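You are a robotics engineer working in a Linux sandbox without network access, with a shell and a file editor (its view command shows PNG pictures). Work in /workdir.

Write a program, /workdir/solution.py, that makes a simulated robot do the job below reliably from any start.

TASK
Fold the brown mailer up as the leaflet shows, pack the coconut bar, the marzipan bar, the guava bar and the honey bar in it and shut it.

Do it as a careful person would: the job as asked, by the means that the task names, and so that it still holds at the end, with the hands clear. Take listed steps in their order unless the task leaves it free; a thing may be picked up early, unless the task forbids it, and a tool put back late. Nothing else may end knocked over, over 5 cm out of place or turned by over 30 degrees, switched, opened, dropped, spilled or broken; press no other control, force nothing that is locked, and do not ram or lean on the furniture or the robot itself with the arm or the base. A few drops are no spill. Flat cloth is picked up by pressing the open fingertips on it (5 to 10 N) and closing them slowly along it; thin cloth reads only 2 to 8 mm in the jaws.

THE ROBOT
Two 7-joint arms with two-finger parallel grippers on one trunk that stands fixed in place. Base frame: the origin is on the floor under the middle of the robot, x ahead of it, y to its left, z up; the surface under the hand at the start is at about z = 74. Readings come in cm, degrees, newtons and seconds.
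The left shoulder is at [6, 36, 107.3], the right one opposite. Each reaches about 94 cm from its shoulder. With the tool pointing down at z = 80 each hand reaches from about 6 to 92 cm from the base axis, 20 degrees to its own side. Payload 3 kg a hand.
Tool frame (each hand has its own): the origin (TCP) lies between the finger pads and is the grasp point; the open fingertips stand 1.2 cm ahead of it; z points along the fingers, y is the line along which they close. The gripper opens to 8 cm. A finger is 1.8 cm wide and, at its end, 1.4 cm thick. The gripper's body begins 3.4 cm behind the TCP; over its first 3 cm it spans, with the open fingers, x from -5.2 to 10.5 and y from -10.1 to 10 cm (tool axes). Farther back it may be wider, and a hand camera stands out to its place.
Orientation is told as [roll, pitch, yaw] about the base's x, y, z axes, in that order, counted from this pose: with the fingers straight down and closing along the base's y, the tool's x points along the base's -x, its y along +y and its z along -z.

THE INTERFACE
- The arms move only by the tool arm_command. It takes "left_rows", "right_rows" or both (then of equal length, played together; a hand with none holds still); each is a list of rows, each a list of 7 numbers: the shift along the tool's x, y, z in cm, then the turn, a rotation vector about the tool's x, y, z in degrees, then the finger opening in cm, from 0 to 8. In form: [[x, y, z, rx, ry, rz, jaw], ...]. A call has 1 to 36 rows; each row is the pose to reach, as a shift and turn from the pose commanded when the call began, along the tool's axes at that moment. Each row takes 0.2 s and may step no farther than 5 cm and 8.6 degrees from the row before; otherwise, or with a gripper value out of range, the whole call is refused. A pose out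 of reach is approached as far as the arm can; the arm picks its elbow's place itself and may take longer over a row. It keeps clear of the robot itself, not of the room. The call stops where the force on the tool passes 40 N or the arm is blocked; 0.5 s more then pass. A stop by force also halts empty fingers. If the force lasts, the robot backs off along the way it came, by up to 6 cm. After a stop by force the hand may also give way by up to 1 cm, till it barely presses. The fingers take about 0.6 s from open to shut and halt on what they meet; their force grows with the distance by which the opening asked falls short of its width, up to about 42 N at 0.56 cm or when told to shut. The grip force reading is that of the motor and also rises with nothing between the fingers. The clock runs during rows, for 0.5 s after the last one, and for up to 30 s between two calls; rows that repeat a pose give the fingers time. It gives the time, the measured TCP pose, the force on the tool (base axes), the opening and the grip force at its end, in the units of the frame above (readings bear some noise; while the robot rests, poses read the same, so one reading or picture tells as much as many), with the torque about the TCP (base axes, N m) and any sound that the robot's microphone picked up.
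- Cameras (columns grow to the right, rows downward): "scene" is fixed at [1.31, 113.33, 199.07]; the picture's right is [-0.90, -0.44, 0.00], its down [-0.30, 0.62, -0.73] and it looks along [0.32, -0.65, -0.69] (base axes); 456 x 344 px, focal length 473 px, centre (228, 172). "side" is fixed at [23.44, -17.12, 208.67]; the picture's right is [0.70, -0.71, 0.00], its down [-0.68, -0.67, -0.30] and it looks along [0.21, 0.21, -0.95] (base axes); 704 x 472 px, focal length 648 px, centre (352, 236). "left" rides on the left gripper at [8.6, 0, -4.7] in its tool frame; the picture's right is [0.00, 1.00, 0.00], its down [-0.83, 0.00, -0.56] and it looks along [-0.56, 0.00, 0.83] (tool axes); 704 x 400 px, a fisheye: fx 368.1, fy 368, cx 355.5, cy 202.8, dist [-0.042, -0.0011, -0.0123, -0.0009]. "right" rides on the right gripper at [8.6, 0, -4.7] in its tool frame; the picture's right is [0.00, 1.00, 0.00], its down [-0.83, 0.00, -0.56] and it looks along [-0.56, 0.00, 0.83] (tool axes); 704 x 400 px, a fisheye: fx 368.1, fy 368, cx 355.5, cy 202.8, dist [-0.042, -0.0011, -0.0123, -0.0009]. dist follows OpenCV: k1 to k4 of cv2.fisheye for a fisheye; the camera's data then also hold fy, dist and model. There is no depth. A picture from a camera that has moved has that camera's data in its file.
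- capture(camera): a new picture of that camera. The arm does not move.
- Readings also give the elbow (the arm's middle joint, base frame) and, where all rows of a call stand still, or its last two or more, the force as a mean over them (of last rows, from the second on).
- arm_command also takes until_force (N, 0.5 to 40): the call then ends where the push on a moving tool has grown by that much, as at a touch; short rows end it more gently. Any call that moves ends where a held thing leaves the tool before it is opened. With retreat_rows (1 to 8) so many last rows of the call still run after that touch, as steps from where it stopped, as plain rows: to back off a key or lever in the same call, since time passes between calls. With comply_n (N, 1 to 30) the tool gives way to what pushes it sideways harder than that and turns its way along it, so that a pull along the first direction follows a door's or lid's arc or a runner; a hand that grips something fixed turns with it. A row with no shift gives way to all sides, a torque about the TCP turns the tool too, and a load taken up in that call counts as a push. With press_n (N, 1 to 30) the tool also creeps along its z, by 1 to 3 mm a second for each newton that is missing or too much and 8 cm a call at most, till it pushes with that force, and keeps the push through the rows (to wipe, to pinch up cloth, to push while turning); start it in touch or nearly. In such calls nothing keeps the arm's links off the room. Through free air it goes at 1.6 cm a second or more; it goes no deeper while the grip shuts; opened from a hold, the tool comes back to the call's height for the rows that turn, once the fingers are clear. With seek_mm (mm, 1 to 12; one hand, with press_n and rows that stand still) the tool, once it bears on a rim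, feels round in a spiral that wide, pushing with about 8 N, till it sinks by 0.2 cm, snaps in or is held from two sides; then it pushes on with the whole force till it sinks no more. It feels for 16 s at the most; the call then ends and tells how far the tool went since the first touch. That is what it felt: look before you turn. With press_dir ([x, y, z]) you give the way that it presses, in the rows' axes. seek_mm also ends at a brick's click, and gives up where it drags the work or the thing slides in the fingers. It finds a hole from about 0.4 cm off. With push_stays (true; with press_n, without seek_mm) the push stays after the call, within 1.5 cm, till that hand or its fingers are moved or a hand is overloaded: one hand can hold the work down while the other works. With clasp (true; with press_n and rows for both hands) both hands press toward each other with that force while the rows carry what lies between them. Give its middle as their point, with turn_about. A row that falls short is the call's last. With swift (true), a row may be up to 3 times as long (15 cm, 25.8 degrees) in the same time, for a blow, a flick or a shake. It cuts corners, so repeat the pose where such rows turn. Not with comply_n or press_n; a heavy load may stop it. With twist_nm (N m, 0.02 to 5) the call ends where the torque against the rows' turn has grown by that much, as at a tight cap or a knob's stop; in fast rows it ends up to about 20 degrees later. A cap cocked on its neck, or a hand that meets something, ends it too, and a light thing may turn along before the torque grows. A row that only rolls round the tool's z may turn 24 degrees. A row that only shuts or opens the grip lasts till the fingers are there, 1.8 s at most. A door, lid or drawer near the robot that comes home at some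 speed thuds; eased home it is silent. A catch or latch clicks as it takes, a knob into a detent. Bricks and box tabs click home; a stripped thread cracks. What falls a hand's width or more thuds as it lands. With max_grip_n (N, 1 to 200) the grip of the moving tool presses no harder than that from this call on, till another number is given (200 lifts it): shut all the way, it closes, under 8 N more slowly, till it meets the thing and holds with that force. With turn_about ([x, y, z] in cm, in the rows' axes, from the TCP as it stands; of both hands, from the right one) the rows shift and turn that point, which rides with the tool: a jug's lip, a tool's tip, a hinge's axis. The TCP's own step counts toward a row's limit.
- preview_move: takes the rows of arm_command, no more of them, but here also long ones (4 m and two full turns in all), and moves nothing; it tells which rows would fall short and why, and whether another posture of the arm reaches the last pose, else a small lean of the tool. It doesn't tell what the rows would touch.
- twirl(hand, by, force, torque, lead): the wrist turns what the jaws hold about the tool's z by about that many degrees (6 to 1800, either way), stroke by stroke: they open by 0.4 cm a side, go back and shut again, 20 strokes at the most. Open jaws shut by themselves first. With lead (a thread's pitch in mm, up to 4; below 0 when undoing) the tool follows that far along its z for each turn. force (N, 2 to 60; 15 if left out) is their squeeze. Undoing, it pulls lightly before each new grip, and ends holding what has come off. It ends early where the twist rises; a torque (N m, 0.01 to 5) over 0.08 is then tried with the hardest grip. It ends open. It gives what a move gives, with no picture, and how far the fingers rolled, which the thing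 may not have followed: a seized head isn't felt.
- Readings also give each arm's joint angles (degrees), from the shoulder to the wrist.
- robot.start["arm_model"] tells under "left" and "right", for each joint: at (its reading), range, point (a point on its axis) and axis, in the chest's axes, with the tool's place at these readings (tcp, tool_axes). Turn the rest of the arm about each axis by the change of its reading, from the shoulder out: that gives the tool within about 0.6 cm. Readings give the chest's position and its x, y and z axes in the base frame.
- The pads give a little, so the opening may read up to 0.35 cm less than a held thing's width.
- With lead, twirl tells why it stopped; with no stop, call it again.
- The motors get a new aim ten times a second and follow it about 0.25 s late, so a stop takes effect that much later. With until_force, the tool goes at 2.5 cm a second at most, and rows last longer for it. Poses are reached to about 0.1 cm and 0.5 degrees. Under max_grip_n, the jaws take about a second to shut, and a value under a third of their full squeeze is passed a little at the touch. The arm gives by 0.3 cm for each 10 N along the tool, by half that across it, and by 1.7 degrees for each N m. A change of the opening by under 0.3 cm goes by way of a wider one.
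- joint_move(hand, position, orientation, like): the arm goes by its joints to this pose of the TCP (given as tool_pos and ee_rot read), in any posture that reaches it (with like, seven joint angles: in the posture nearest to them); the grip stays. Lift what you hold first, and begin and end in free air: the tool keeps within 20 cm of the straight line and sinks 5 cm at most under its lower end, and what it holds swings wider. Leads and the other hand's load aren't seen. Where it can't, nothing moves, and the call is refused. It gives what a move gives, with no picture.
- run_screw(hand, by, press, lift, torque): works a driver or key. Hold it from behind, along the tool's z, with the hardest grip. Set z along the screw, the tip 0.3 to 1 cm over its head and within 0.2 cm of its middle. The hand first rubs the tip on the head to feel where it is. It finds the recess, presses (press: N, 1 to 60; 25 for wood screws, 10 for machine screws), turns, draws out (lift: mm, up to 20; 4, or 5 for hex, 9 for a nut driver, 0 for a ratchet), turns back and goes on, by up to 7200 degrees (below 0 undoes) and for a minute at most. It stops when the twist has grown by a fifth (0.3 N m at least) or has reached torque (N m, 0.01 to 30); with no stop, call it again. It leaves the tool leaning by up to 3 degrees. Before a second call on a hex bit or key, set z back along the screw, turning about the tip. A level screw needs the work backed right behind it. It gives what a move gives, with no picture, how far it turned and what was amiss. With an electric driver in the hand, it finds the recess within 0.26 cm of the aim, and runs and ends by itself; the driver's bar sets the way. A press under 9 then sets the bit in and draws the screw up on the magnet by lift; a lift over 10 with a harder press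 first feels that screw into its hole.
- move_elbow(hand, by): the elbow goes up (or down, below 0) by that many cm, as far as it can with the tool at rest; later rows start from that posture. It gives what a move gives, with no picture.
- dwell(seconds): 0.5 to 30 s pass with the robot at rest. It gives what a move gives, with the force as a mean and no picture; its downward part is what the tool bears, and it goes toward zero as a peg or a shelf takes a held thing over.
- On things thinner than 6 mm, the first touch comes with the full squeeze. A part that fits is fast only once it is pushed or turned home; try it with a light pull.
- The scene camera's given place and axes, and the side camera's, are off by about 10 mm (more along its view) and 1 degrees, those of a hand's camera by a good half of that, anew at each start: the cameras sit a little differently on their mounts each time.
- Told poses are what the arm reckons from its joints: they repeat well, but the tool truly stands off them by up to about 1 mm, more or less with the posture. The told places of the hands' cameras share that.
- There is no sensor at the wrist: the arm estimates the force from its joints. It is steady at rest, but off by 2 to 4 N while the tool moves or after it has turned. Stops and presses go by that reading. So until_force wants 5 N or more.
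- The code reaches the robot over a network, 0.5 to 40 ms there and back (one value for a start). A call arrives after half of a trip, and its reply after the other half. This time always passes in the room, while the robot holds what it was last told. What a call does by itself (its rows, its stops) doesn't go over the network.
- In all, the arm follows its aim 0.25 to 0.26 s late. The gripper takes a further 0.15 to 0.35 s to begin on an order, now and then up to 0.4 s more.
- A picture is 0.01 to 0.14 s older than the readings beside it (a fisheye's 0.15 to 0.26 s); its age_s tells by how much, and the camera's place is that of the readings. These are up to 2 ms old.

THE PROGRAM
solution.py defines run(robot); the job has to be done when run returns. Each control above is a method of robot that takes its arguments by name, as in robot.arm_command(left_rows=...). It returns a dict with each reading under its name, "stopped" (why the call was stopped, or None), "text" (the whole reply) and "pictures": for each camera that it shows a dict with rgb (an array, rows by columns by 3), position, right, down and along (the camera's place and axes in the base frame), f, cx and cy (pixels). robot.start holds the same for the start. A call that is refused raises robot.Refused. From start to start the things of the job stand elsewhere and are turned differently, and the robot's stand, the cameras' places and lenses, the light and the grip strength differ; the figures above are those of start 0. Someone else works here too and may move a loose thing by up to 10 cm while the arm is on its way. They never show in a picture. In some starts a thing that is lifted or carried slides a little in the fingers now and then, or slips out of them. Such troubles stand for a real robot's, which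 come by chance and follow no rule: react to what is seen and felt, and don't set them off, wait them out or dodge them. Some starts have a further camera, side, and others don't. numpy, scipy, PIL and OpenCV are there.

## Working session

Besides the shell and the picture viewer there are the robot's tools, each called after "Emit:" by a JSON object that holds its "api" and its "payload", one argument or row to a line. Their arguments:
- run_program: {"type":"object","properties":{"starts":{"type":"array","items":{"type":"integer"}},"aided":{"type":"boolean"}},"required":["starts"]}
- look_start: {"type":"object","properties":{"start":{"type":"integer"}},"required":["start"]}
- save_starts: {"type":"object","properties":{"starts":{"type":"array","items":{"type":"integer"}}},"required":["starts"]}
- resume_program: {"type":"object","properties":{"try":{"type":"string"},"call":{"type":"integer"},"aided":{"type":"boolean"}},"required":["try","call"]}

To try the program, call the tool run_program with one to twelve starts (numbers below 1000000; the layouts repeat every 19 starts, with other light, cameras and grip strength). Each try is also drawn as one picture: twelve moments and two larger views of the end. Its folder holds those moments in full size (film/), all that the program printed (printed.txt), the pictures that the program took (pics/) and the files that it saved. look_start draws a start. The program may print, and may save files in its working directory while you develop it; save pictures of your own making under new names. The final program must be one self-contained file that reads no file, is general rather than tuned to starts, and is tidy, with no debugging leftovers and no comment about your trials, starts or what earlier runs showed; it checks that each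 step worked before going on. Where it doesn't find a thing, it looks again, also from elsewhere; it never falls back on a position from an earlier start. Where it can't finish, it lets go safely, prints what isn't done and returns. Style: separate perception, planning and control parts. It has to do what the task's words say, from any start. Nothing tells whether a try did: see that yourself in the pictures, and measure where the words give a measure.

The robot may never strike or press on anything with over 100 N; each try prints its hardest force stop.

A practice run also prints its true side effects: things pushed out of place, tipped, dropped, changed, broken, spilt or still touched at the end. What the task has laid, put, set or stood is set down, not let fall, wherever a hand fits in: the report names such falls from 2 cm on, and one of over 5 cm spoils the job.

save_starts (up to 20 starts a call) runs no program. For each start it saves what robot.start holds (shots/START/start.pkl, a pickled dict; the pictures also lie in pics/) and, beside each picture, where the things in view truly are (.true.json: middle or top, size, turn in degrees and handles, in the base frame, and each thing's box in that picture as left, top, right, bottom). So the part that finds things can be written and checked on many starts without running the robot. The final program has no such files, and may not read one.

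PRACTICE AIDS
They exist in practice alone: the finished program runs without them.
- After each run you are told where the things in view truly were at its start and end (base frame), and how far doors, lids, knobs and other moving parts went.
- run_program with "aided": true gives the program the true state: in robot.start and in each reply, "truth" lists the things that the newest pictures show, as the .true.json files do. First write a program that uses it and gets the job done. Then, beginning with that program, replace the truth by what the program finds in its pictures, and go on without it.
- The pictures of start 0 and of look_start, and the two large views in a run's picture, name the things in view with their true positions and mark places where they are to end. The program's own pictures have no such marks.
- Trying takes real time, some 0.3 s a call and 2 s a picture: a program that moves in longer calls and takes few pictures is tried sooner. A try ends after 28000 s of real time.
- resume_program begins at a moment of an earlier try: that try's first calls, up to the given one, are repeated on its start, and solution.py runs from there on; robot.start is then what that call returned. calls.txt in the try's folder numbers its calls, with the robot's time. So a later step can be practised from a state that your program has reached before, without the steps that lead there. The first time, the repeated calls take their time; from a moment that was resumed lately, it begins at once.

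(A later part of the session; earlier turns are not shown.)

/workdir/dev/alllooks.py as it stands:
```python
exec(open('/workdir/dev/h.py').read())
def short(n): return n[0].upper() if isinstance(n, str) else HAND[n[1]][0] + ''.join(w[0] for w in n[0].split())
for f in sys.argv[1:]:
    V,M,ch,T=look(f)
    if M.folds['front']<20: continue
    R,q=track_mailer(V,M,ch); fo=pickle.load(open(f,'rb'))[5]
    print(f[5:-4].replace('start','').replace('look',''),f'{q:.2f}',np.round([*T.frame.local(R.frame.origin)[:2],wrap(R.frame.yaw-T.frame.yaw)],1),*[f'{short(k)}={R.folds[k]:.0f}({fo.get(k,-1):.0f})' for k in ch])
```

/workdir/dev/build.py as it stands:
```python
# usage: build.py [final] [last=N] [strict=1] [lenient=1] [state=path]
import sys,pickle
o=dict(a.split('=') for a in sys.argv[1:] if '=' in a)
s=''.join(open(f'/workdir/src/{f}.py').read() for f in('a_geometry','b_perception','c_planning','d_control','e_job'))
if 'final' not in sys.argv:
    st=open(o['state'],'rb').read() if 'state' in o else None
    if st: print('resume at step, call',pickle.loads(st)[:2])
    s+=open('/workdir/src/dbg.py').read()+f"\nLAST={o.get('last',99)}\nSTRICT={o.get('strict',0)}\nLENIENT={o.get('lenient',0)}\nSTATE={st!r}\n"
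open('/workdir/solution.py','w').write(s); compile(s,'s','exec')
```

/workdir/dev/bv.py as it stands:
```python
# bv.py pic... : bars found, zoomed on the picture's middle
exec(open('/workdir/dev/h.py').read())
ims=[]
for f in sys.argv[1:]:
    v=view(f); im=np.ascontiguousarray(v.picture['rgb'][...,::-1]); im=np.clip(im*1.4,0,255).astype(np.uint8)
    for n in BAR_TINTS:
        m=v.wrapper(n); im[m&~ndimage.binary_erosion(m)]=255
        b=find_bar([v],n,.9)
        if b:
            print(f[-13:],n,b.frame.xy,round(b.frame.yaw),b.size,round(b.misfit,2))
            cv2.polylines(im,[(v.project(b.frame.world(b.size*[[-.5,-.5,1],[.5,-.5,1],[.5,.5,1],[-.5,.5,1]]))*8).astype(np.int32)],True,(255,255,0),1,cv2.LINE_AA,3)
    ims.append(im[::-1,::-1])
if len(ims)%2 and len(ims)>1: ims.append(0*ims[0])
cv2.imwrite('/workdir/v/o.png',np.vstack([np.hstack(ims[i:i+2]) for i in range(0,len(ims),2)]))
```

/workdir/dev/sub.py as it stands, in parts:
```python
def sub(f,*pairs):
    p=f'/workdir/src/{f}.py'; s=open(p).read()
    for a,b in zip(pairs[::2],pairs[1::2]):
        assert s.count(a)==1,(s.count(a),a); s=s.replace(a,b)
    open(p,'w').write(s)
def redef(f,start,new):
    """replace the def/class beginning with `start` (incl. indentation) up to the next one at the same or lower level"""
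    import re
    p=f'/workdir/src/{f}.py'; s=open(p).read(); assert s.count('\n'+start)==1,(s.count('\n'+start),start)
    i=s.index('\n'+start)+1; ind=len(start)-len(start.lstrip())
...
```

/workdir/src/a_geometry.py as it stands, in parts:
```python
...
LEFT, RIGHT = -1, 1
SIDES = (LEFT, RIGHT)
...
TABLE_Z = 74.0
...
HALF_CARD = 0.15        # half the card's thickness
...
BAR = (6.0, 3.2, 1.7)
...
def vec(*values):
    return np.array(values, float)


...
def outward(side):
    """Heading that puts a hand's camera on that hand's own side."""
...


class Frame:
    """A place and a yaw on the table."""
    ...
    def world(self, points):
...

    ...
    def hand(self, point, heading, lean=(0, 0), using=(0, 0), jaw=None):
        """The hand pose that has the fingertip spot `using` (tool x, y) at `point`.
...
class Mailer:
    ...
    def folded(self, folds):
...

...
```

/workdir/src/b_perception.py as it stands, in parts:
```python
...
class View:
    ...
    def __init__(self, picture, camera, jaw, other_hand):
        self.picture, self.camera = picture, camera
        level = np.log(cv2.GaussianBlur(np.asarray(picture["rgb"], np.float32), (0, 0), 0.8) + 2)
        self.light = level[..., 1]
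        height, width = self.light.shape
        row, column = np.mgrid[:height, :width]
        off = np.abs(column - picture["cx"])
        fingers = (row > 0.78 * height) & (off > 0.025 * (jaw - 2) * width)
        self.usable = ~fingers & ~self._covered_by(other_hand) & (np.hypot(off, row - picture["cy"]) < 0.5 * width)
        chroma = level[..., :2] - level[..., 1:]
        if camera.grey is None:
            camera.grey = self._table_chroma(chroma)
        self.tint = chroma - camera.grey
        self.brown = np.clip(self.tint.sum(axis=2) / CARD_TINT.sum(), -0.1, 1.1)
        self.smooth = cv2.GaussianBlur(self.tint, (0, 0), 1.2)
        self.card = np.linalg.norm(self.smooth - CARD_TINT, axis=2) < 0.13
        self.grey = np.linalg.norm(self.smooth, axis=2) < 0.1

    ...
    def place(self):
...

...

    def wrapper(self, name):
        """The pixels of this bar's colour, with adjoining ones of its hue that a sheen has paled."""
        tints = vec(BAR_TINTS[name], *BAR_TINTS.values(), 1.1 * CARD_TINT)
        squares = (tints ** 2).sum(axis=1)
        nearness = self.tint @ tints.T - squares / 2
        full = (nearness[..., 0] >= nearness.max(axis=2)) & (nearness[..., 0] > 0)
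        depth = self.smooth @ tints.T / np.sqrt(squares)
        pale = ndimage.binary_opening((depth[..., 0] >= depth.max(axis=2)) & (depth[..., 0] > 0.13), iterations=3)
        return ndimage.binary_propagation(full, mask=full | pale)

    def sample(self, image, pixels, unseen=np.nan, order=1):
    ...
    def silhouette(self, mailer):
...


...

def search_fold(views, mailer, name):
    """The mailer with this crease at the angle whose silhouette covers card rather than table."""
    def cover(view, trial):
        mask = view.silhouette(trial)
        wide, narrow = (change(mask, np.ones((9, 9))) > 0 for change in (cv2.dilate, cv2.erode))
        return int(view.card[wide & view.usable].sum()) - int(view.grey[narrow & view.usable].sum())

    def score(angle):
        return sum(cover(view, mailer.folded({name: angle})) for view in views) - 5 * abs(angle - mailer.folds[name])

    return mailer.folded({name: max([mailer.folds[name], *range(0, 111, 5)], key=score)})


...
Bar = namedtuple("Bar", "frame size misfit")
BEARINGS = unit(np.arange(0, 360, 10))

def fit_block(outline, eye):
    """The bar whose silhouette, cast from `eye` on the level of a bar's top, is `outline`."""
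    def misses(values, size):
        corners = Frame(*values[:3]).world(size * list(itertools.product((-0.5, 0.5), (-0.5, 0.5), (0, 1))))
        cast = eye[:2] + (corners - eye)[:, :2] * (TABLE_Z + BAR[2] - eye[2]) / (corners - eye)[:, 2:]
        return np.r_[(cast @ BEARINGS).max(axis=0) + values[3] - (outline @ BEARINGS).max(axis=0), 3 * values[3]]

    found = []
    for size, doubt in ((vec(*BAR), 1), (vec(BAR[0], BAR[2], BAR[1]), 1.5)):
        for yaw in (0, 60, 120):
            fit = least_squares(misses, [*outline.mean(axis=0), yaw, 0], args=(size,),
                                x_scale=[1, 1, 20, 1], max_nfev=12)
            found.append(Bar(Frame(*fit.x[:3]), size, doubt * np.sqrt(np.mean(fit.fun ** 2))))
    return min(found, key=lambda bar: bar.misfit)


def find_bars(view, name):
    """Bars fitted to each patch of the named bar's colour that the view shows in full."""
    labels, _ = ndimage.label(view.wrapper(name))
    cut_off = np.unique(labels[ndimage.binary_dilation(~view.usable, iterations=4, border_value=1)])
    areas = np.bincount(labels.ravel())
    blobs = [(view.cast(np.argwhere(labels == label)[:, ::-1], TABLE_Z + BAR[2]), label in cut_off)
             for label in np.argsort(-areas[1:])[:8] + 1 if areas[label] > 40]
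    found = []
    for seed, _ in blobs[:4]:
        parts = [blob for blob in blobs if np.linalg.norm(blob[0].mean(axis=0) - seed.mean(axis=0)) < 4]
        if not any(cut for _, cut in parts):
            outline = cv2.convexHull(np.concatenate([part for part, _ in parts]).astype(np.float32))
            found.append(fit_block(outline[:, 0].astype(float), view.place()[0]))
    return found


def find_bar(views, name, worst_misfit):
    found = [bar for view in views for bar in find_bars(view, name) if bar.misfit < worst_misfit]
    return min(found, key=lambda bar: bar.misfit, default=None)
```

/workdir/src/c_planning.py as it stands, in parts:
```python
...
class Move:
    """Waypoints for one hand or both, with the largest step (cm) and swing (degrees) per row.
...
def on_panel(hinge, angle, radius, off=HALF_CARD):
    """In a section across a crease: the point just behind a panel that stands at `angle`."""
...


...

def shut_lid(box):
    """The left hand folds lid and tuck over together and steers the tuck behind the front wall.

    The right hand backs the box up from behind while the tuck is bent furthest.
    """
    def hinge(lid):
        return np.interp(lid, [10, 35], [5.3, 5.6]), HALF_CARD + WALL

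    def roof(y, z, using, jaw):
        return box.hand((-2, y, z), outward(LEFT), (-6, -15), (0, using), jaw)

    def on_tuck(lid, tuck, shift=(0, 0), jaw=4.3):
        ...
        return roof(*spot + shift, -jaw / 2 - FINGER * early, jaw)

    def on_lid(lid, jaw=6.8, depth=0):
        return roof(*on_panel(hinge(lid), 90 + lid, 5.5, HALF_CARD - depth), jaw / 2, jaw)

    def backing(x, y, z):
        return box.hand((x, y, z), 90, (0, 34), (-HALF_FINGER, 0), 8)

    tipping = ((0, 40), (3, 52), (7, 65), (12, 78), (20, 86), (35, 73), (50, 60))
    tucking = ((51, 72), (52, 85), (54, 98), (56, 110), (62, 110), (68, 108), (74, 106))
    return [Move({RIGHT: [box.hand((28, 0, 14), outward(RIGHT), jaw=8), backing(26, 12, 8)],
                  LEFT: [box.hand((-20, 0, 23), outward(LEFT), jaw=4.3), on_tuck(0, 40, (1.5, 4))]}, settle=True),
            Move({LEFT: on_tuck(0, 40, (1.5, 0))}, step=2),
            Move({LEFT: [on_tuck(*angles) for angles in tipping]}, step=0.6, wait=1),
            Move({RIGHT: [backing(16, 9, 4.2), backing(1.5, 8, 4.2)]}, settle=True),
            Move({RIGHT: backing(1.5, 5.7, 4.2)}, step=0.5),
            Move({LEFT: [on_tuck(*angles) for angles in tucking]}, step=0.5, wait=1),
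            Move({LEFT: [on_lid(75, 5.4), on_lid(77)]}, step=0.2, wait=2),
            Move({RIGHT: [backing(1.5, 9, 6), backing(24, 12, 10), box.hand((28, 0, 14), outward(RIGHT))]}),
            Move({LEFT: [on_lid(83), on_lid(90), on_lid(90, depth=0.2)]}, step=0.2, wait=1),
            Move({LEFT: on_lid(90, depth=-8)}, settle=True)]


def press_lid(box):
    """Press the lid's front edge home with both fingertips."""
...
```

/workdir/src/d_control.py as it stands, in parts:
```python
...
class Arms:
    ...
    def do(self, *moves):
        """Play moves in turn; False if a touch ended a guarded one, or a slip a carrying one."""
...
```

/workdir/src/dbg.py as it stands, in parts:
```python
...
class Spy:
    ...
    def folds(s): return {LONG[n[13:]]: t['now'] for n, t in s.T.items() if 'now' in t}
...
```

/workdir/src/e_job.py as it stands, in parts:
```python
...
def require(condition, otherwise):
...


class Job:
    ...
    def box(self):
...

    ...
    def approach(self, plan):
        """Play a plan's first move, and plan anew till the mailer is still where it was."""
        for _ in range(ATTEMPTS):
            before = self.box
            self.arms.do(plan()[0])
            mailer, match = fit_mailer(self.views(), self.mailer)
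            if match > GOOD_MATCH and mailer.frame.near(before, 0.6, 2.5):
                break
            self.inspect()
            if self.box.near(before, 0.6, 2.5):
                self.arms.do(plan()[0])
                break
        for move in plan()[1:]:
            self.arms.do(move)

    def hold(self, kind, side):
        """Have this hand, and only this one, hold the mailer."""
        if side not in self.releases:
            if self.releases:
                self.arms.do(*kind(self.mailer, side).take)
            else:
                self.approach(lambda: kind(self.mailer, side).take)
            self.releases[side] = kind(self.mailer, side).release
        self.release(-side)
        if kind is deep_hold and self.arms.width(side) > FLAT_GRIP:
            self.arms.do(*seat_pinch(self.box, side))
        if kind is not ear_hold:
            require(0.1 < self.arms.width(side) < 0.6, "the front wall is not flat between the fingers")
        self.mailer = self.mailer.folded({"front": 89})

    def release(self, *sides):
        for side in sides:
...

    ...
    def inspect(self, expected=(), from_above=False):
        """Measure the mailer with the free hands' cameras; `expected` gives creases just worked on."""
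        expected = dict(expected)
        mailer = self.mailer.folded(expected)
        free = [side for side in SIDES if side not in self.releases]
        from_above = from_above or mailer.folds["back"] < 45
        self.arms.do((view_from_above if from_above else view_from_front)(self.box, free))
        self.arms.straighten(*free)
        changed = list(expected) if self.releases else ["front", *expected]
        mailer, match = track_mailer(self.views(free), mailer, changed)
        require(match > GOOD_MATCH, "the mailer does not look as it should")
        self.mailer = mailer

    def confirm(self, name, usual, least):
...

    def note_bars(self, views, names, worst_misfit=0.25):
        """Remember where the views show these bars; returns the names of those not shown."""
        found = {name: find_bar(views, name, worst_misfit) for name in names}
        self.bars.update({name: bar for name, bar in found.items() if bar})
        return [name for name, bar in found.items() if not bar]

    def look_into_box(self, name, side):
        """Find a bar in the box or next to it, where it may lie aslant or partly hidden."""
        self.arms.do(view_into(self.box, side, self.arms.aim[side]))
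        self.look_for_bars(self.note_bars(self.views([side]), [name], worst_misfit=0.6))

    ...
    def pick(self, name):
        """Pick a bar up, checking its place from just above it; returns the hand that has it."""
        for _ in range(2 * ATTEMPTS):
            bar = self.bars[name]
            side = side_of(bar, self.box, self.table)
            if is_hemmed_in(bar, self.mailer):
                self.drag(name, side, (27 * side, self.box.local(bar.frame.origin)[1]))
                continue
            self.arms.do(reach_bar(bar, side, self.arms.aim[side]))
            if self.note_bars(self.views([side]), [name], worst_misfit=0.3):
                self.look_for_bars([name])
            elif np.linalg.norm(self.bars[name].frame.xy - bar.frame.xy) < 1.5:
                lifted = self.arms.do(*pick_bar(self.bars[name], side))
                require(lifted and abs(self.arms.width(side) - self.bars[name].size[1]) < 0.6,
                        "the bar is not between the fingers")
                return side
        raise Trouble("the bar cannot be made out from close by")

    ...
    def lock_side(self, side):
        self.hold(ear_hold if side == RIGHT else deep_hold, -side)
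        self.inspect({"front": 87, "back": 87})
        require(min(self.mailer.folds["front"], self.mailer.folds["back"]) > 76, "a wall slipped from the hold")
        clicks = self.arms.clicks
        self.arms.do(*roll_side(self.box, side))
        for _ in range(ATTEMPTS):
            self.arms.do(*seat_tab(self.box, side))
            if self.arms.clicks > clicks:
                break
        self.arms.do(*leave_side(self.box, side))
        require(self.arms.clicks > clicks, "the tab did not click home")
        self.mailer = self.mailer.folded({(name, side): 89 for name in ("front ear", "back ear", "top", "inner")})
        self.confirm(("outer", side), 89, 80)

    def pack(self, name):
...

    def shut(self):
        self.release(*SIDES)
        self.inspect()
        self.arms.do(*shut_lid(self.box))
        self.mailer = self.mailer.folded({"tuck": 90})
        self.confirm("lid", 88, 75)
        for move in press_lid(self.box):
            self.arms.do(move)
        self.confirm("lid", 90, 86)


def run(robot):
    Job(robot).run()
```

View /workdir/v/o.png

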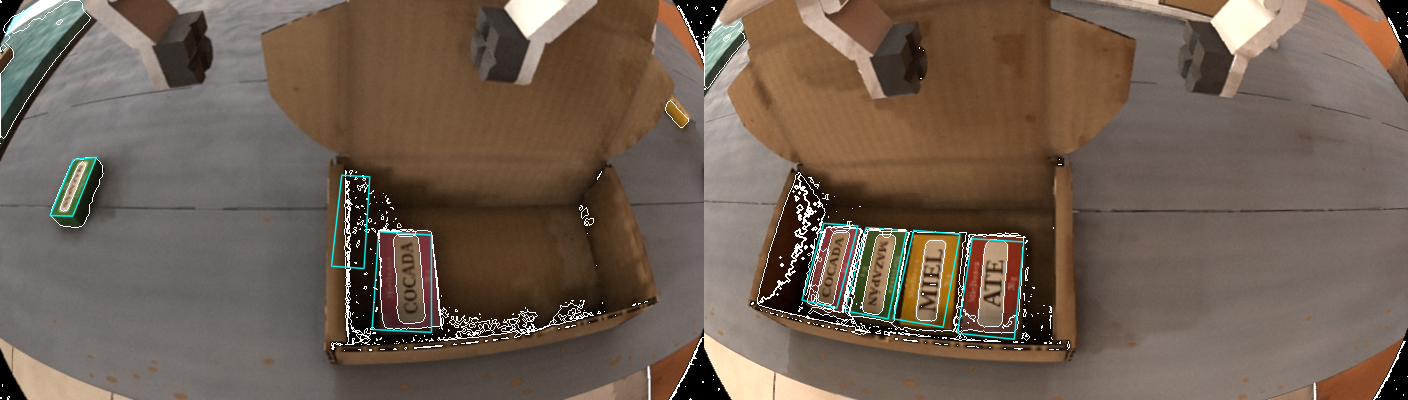

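```bash
cd /workdir && cat > /tmp/e.py <<'EOF'
exec(open('dev/sub.py').read())
redef(B,'def search_fold','''
def search_fold(views, mailer, name):
    """The mailer with this crease at the angle whose silhouette covers card rather than table."""
    angles = vec(mailer.folds[name], *range(0, 111, 5))
    scores = -5 * np.abs(angles - angles[0])
    for view in views:
        masks = np.array([view.silhouette(mailer.folded({name: angle})) > 0 for angle in angles])
        telling = view.usable & ~ndimage.binary_dilation(masks.all(axis=0), iterations=6)
        scores += [int(view.card[mask].sum()) - int(view.grey[mask].sum()) for mask in masks & telling]
    return mailer.folded({name: angles[scores.argmax()]})
''')
redef(B,'def fit_block','''
def fit_block(outline, eye, shaded):
    """The bar whose silhouette, cast from `eye` on the level of a bar's top, is `outline`.

    It may lie flat or on its side; of one in the shade of the box only the top shows.
    """
    def misses(values, size, levels):
        corners = Frame(*values[:3]).world(list(itertools.product(*np.outer(size[:2], (-0.5, 0.5)), levels)))
        cast = eye[:2] + (corners - eye)[:, :2] * (TABLE_Z + BAR[2] - eye[2]) / (corners - eye)[:, 2:]
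        return np.r_[(cast @ BEARINGS).max(axis=0) + values[3] - (outline @ BEARINGS).max(axis=0), 3 * values[3]]

    flat, on_side = vec(*BAR), vec(BAR[0], BAR[2], BAR[1])
    shapes = [(flat, (0, flat[2]), 1), (on_side, (0, on_side[2]), 1.5)]
    if shaded:
        shapes.append((flat, [flat[2] + 2 * HALF_CARD], 1))
    found = []
    for (size, levels, doubt), yaw in itertools.product(shapes, (0, 60, 120)):
        fit = least_squares(misses, [*outline.mean(axis=0), yaw, 0], args=(size, levels),
                            x_scale=[1, 1, 20, 1], max_nfev=12)
        found.append(Bar(Frame(*fit.x[:3]), size, doubt * np.sqrt(np.mean(fit.fun ** 2))))
    return min(found, key=lambda bar: bar.misfit)
''')
redef(B,'def find_bar(','''
def find_bar(views, name, shaded):
    """The best sighting of a bar; in the box or next to it (`shaded`) a rougher one will do."""
    found = [bar for view in views for bar in find_bars(view, name, shaded) if bar.misfit < (0.5 if shaded else 0.27)]
    return min(found, key=lambda bar: bar.misfit, default=None)
''')
sub(B,'def find_bars(view, name):','def find_bars(view, name, shaded):','ndimage.label(view.wrapper(name))','ndimage.label(view.wrapper(name, shaded))','view.place()[0]))','view.place()[0], shaded))',
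'def wrapper(self, name):','def wrapper(self, name, shaded):',
'''        return ndimage.binary_propagation(full, mask=full | pale)
''','''        pixels = ndimage.binary_propagation(full, mask=full | pale)
        return ndimage.binary_opening(pixels & self.lit) if shaded else pixels
''','''        self.light = level[..., 1]
        height, width = self.light.shape
''','''        self.lit = level.max(axis=2) > np.median(level) - 1.0
        height, width = self.lit.shape
''')
s=open('src/b_perception.py').read().replace('self.light.shape','self.lit.shape'); open('src/b_perception.py','w').write(s)
sub(E,'names, worst_misfit=0.25):','names, shaded=False):','find_bar(views, name, worst_misfit)','find_bar(views, name, shaded)','worst_misfit=0.6','shaded=True',', worst_misfit=0.3','',
'''        self.mailer = self.mailer.folded({(name, side): 89 for name in ("front ear", "back ear", "top", "inner")})
        self.confirm(("outer", side), 89, 80)
''','''        self.mailer = self.mailer.folded(
            {(name, side): 89.5 for name in ("front ear", "back ear", "outer", "top", "inner")})
''','''        self.hold(ear_hold if side == RIGHT else deep_hold, -side)
''','''        self.inspect()
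        if side == RIGHT:
            self.hold(deep_hold, RIGHT)
        self.hold(ear_hold if side == RIGHT else deep_hold, -side)
''')
redef(E,'    def shut','''
    def shut(self):
        self.release(*SIDES)
        self.inspect({"lid": self.mailer.folds["lid"]})
        if self.mailer.folds["lid"] < 68:
            self.arms.do(*shut_lid(self.mailer))
            self.confirm("lid", 88, 68)
        self.mailer = self.mailer.folded({"tuck": 90})
        over, press, away = press_lid(self.box)
        home = self.arms.do(over, press)
        self.arms.do(away)
        require(home, "the lid does not go all the way down")
        self.confirm("lid", 90, 82)
''')
sub(C,'def shut_lid(box):','def shut_lid(mailer):','''    def hinge(lid):''','''    box, start = mailer.frame, mailer.folds["lid"]

    def hinge(lid):''',
'''    def roof(y, z, using, jaw):
        return box.hand((-2, y, z), outward(LEFT), (-6, -15), (0, using), jaw)
''','''    def roof(y, z, using, jaw, lean=15):
        return box.hand((-2, y, z), outward(LEFT), (-6, -lean), (0, using), jaw)
''','''    def on_lid(lid, jaw=6.8, depth=0):
        return roof(*on_panel(hinge(lid), 90 + lid, 5.5, HALF_CARD - depth), jaw / 2, jaw)
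''','''    def on_lid(lid, jaw=8, lean=2, depth=0):
        return roof(*on_panel(hinge(lid), 90 + lid, 5.5, HALF_CARD - depth), jaw / 2, jaw, lean)
''',
'''    tipping = ((0, 40), (3, 52), (7, 65), (12, 78), (20, 86), (35, 73), (50, 60))
''','''    tipping = ((0, 40), (3, 52), (7, 65), (12, 78), (20, 86), (35, 73), (50, 60))
    if start > 15:
        tipping = (min(start, 50), 60), (50, 60)
''','on_tuck(0, 40, (1.5, 4))','on_tuck(*tipping[0], (behind, 4))','on_tuck(0, 40, (1.5, 0))','on_tuck(*tipping[0], (behind, 0))',
'''    tucking = (''','''    behind = 1.5 * (start <= 15)
    tucking = (''',
'''            Move({LEFT: [on_lid(75, 5.4), on_lid(77)]}, step=0.2, wait=2),
''','''            Move({LEFT: on_lid(74, 5.2, 11)}, step=0.2, swing=2, wait=2),
''','''            Move({LEFT: [on_lid(83), on_lid(90), on_lid(90, depth=0.2)]}, step=0.2, wait=1),
''','''            Move({LEFT: [on_lid(75, 5.2), on_lid(75)]}, swing=3, wait=2),
            Move({LEFT: [on_lid(83), on_lid(90)]}, step=0.2, wait=1),
''')
EOF
python3 /tmp/e.py; python3 dev/bv.py runs/064_start60/pics/{254_left,326_right}.png; python3 dev/alllooks.py runs/064_start66/look{0[89],1,20}*.pkl runs/064_start59/look3[3-9]*.pkl
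```

```text
064_66/082 0.93 [0.  0.1 0.1] F=2(0)
064_66/092 0.92 [0.1 0.  0.1] F=52(50) F=52(50)
064_66/102 0.98 [-0.   0.1  0.1]
064_66/115 0.84 [ 0.1  0.  -0.1] F=50(50) B=22(22)
064_66/123 0.90 [ 0.  0. -0.] F=48(50) B=66(22)
064_66/140 0.94 [ 0.1  0.1 -0.2] rfe=85(85) rbe=85(156)
064_66/149 0.78 [ 0.  -0.  -0.1] ro=29(30)
064_66/165 0.95 [-0.   0.1 -0.3] lfe=85(84) lbe=85(155)
064_66/174 0.91 [ 0.  0. -0.] lo=30(29)
064_66/182 0.79 [-0.  -0.1  0.2] F=87(89) B=86(86)
064_66/200 0.68 [ 0.2 -0.1 -0.3] ro=52(90)
064_66/208 0.71 [-0.   0.   0.2] F=82(83)
064_59/331 0.97 [-0.1 -0.1 -0.3] T=46(95)
064_59/338 0.98 [-0.1 -0.  -0.5] rw=96(94)
064_59/353 0.97 [0.  0.  0.4] lw=95(94)
064_59/359 0.98 [-0.1 -0.1  0.1] F=85(84)
064_59/373 0.68 [-0.1 -0.  -0.1] F=84(83)
064_59/387 0.94 [-0.1 -0.   0.3] F=68(83) L=88(91)
064_59/393 0.99 [-0.1 -0.1  0.3] F=83(83) L=90(91)Traceback (most recent call last):
  File "/workdir/dev/bv.py", line 7, in <module>
    m=v.wrapper(n); im[m&~ndimage.binary_erosion(m)]=255
TypeError: View.wrapper() missing 1 required positional argument: 'shaded'
```

```bash
cd /workdir && sed -i 's/v.wrapper(n)/v.wrapper(n,True)/; s/find_bar(\[v\],n,.9)/find_bar([v],n,True)/' dev/bv.py && python3 dev/bv.py runs/064_start60/pics/{254_left,326_right}.png; cat > /tmp/e.py <<'EOF'
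exec(open('dev/sub.py').read())
sub(E,'''        changed = list(expected) if self.releases else ["front", *expected]
''','''        front_is_held = self.releases or mailer.folds["inner", RIGHT] > 80
        changed = list(expected) if front_is_held else ["front", *expected]
''')
EOF
python3 /tmp/e.py; python3 dev/build.py
```

```text
/254_left.png coconut [53.55  6.71] 1 [6.  3.2 1.7] 0.07
/254_left.png marzipan [60.29 33.58] 3 [6.  3.2 1.7] 0.15
326_right.png coconut [53.45  5.97] 1 [6.  3.2 1.7] 0.08
326_right.png marzipan [53.34  2.25] 1 [6.  3.2 1.7] 0.05
326_right.png guava [53.34 -5.01] -2 [6.  3.2 1.7] 0.07
326_right.png honey [53.31 -1.18] 0 [6.  3.2 1.7] 0.14
```

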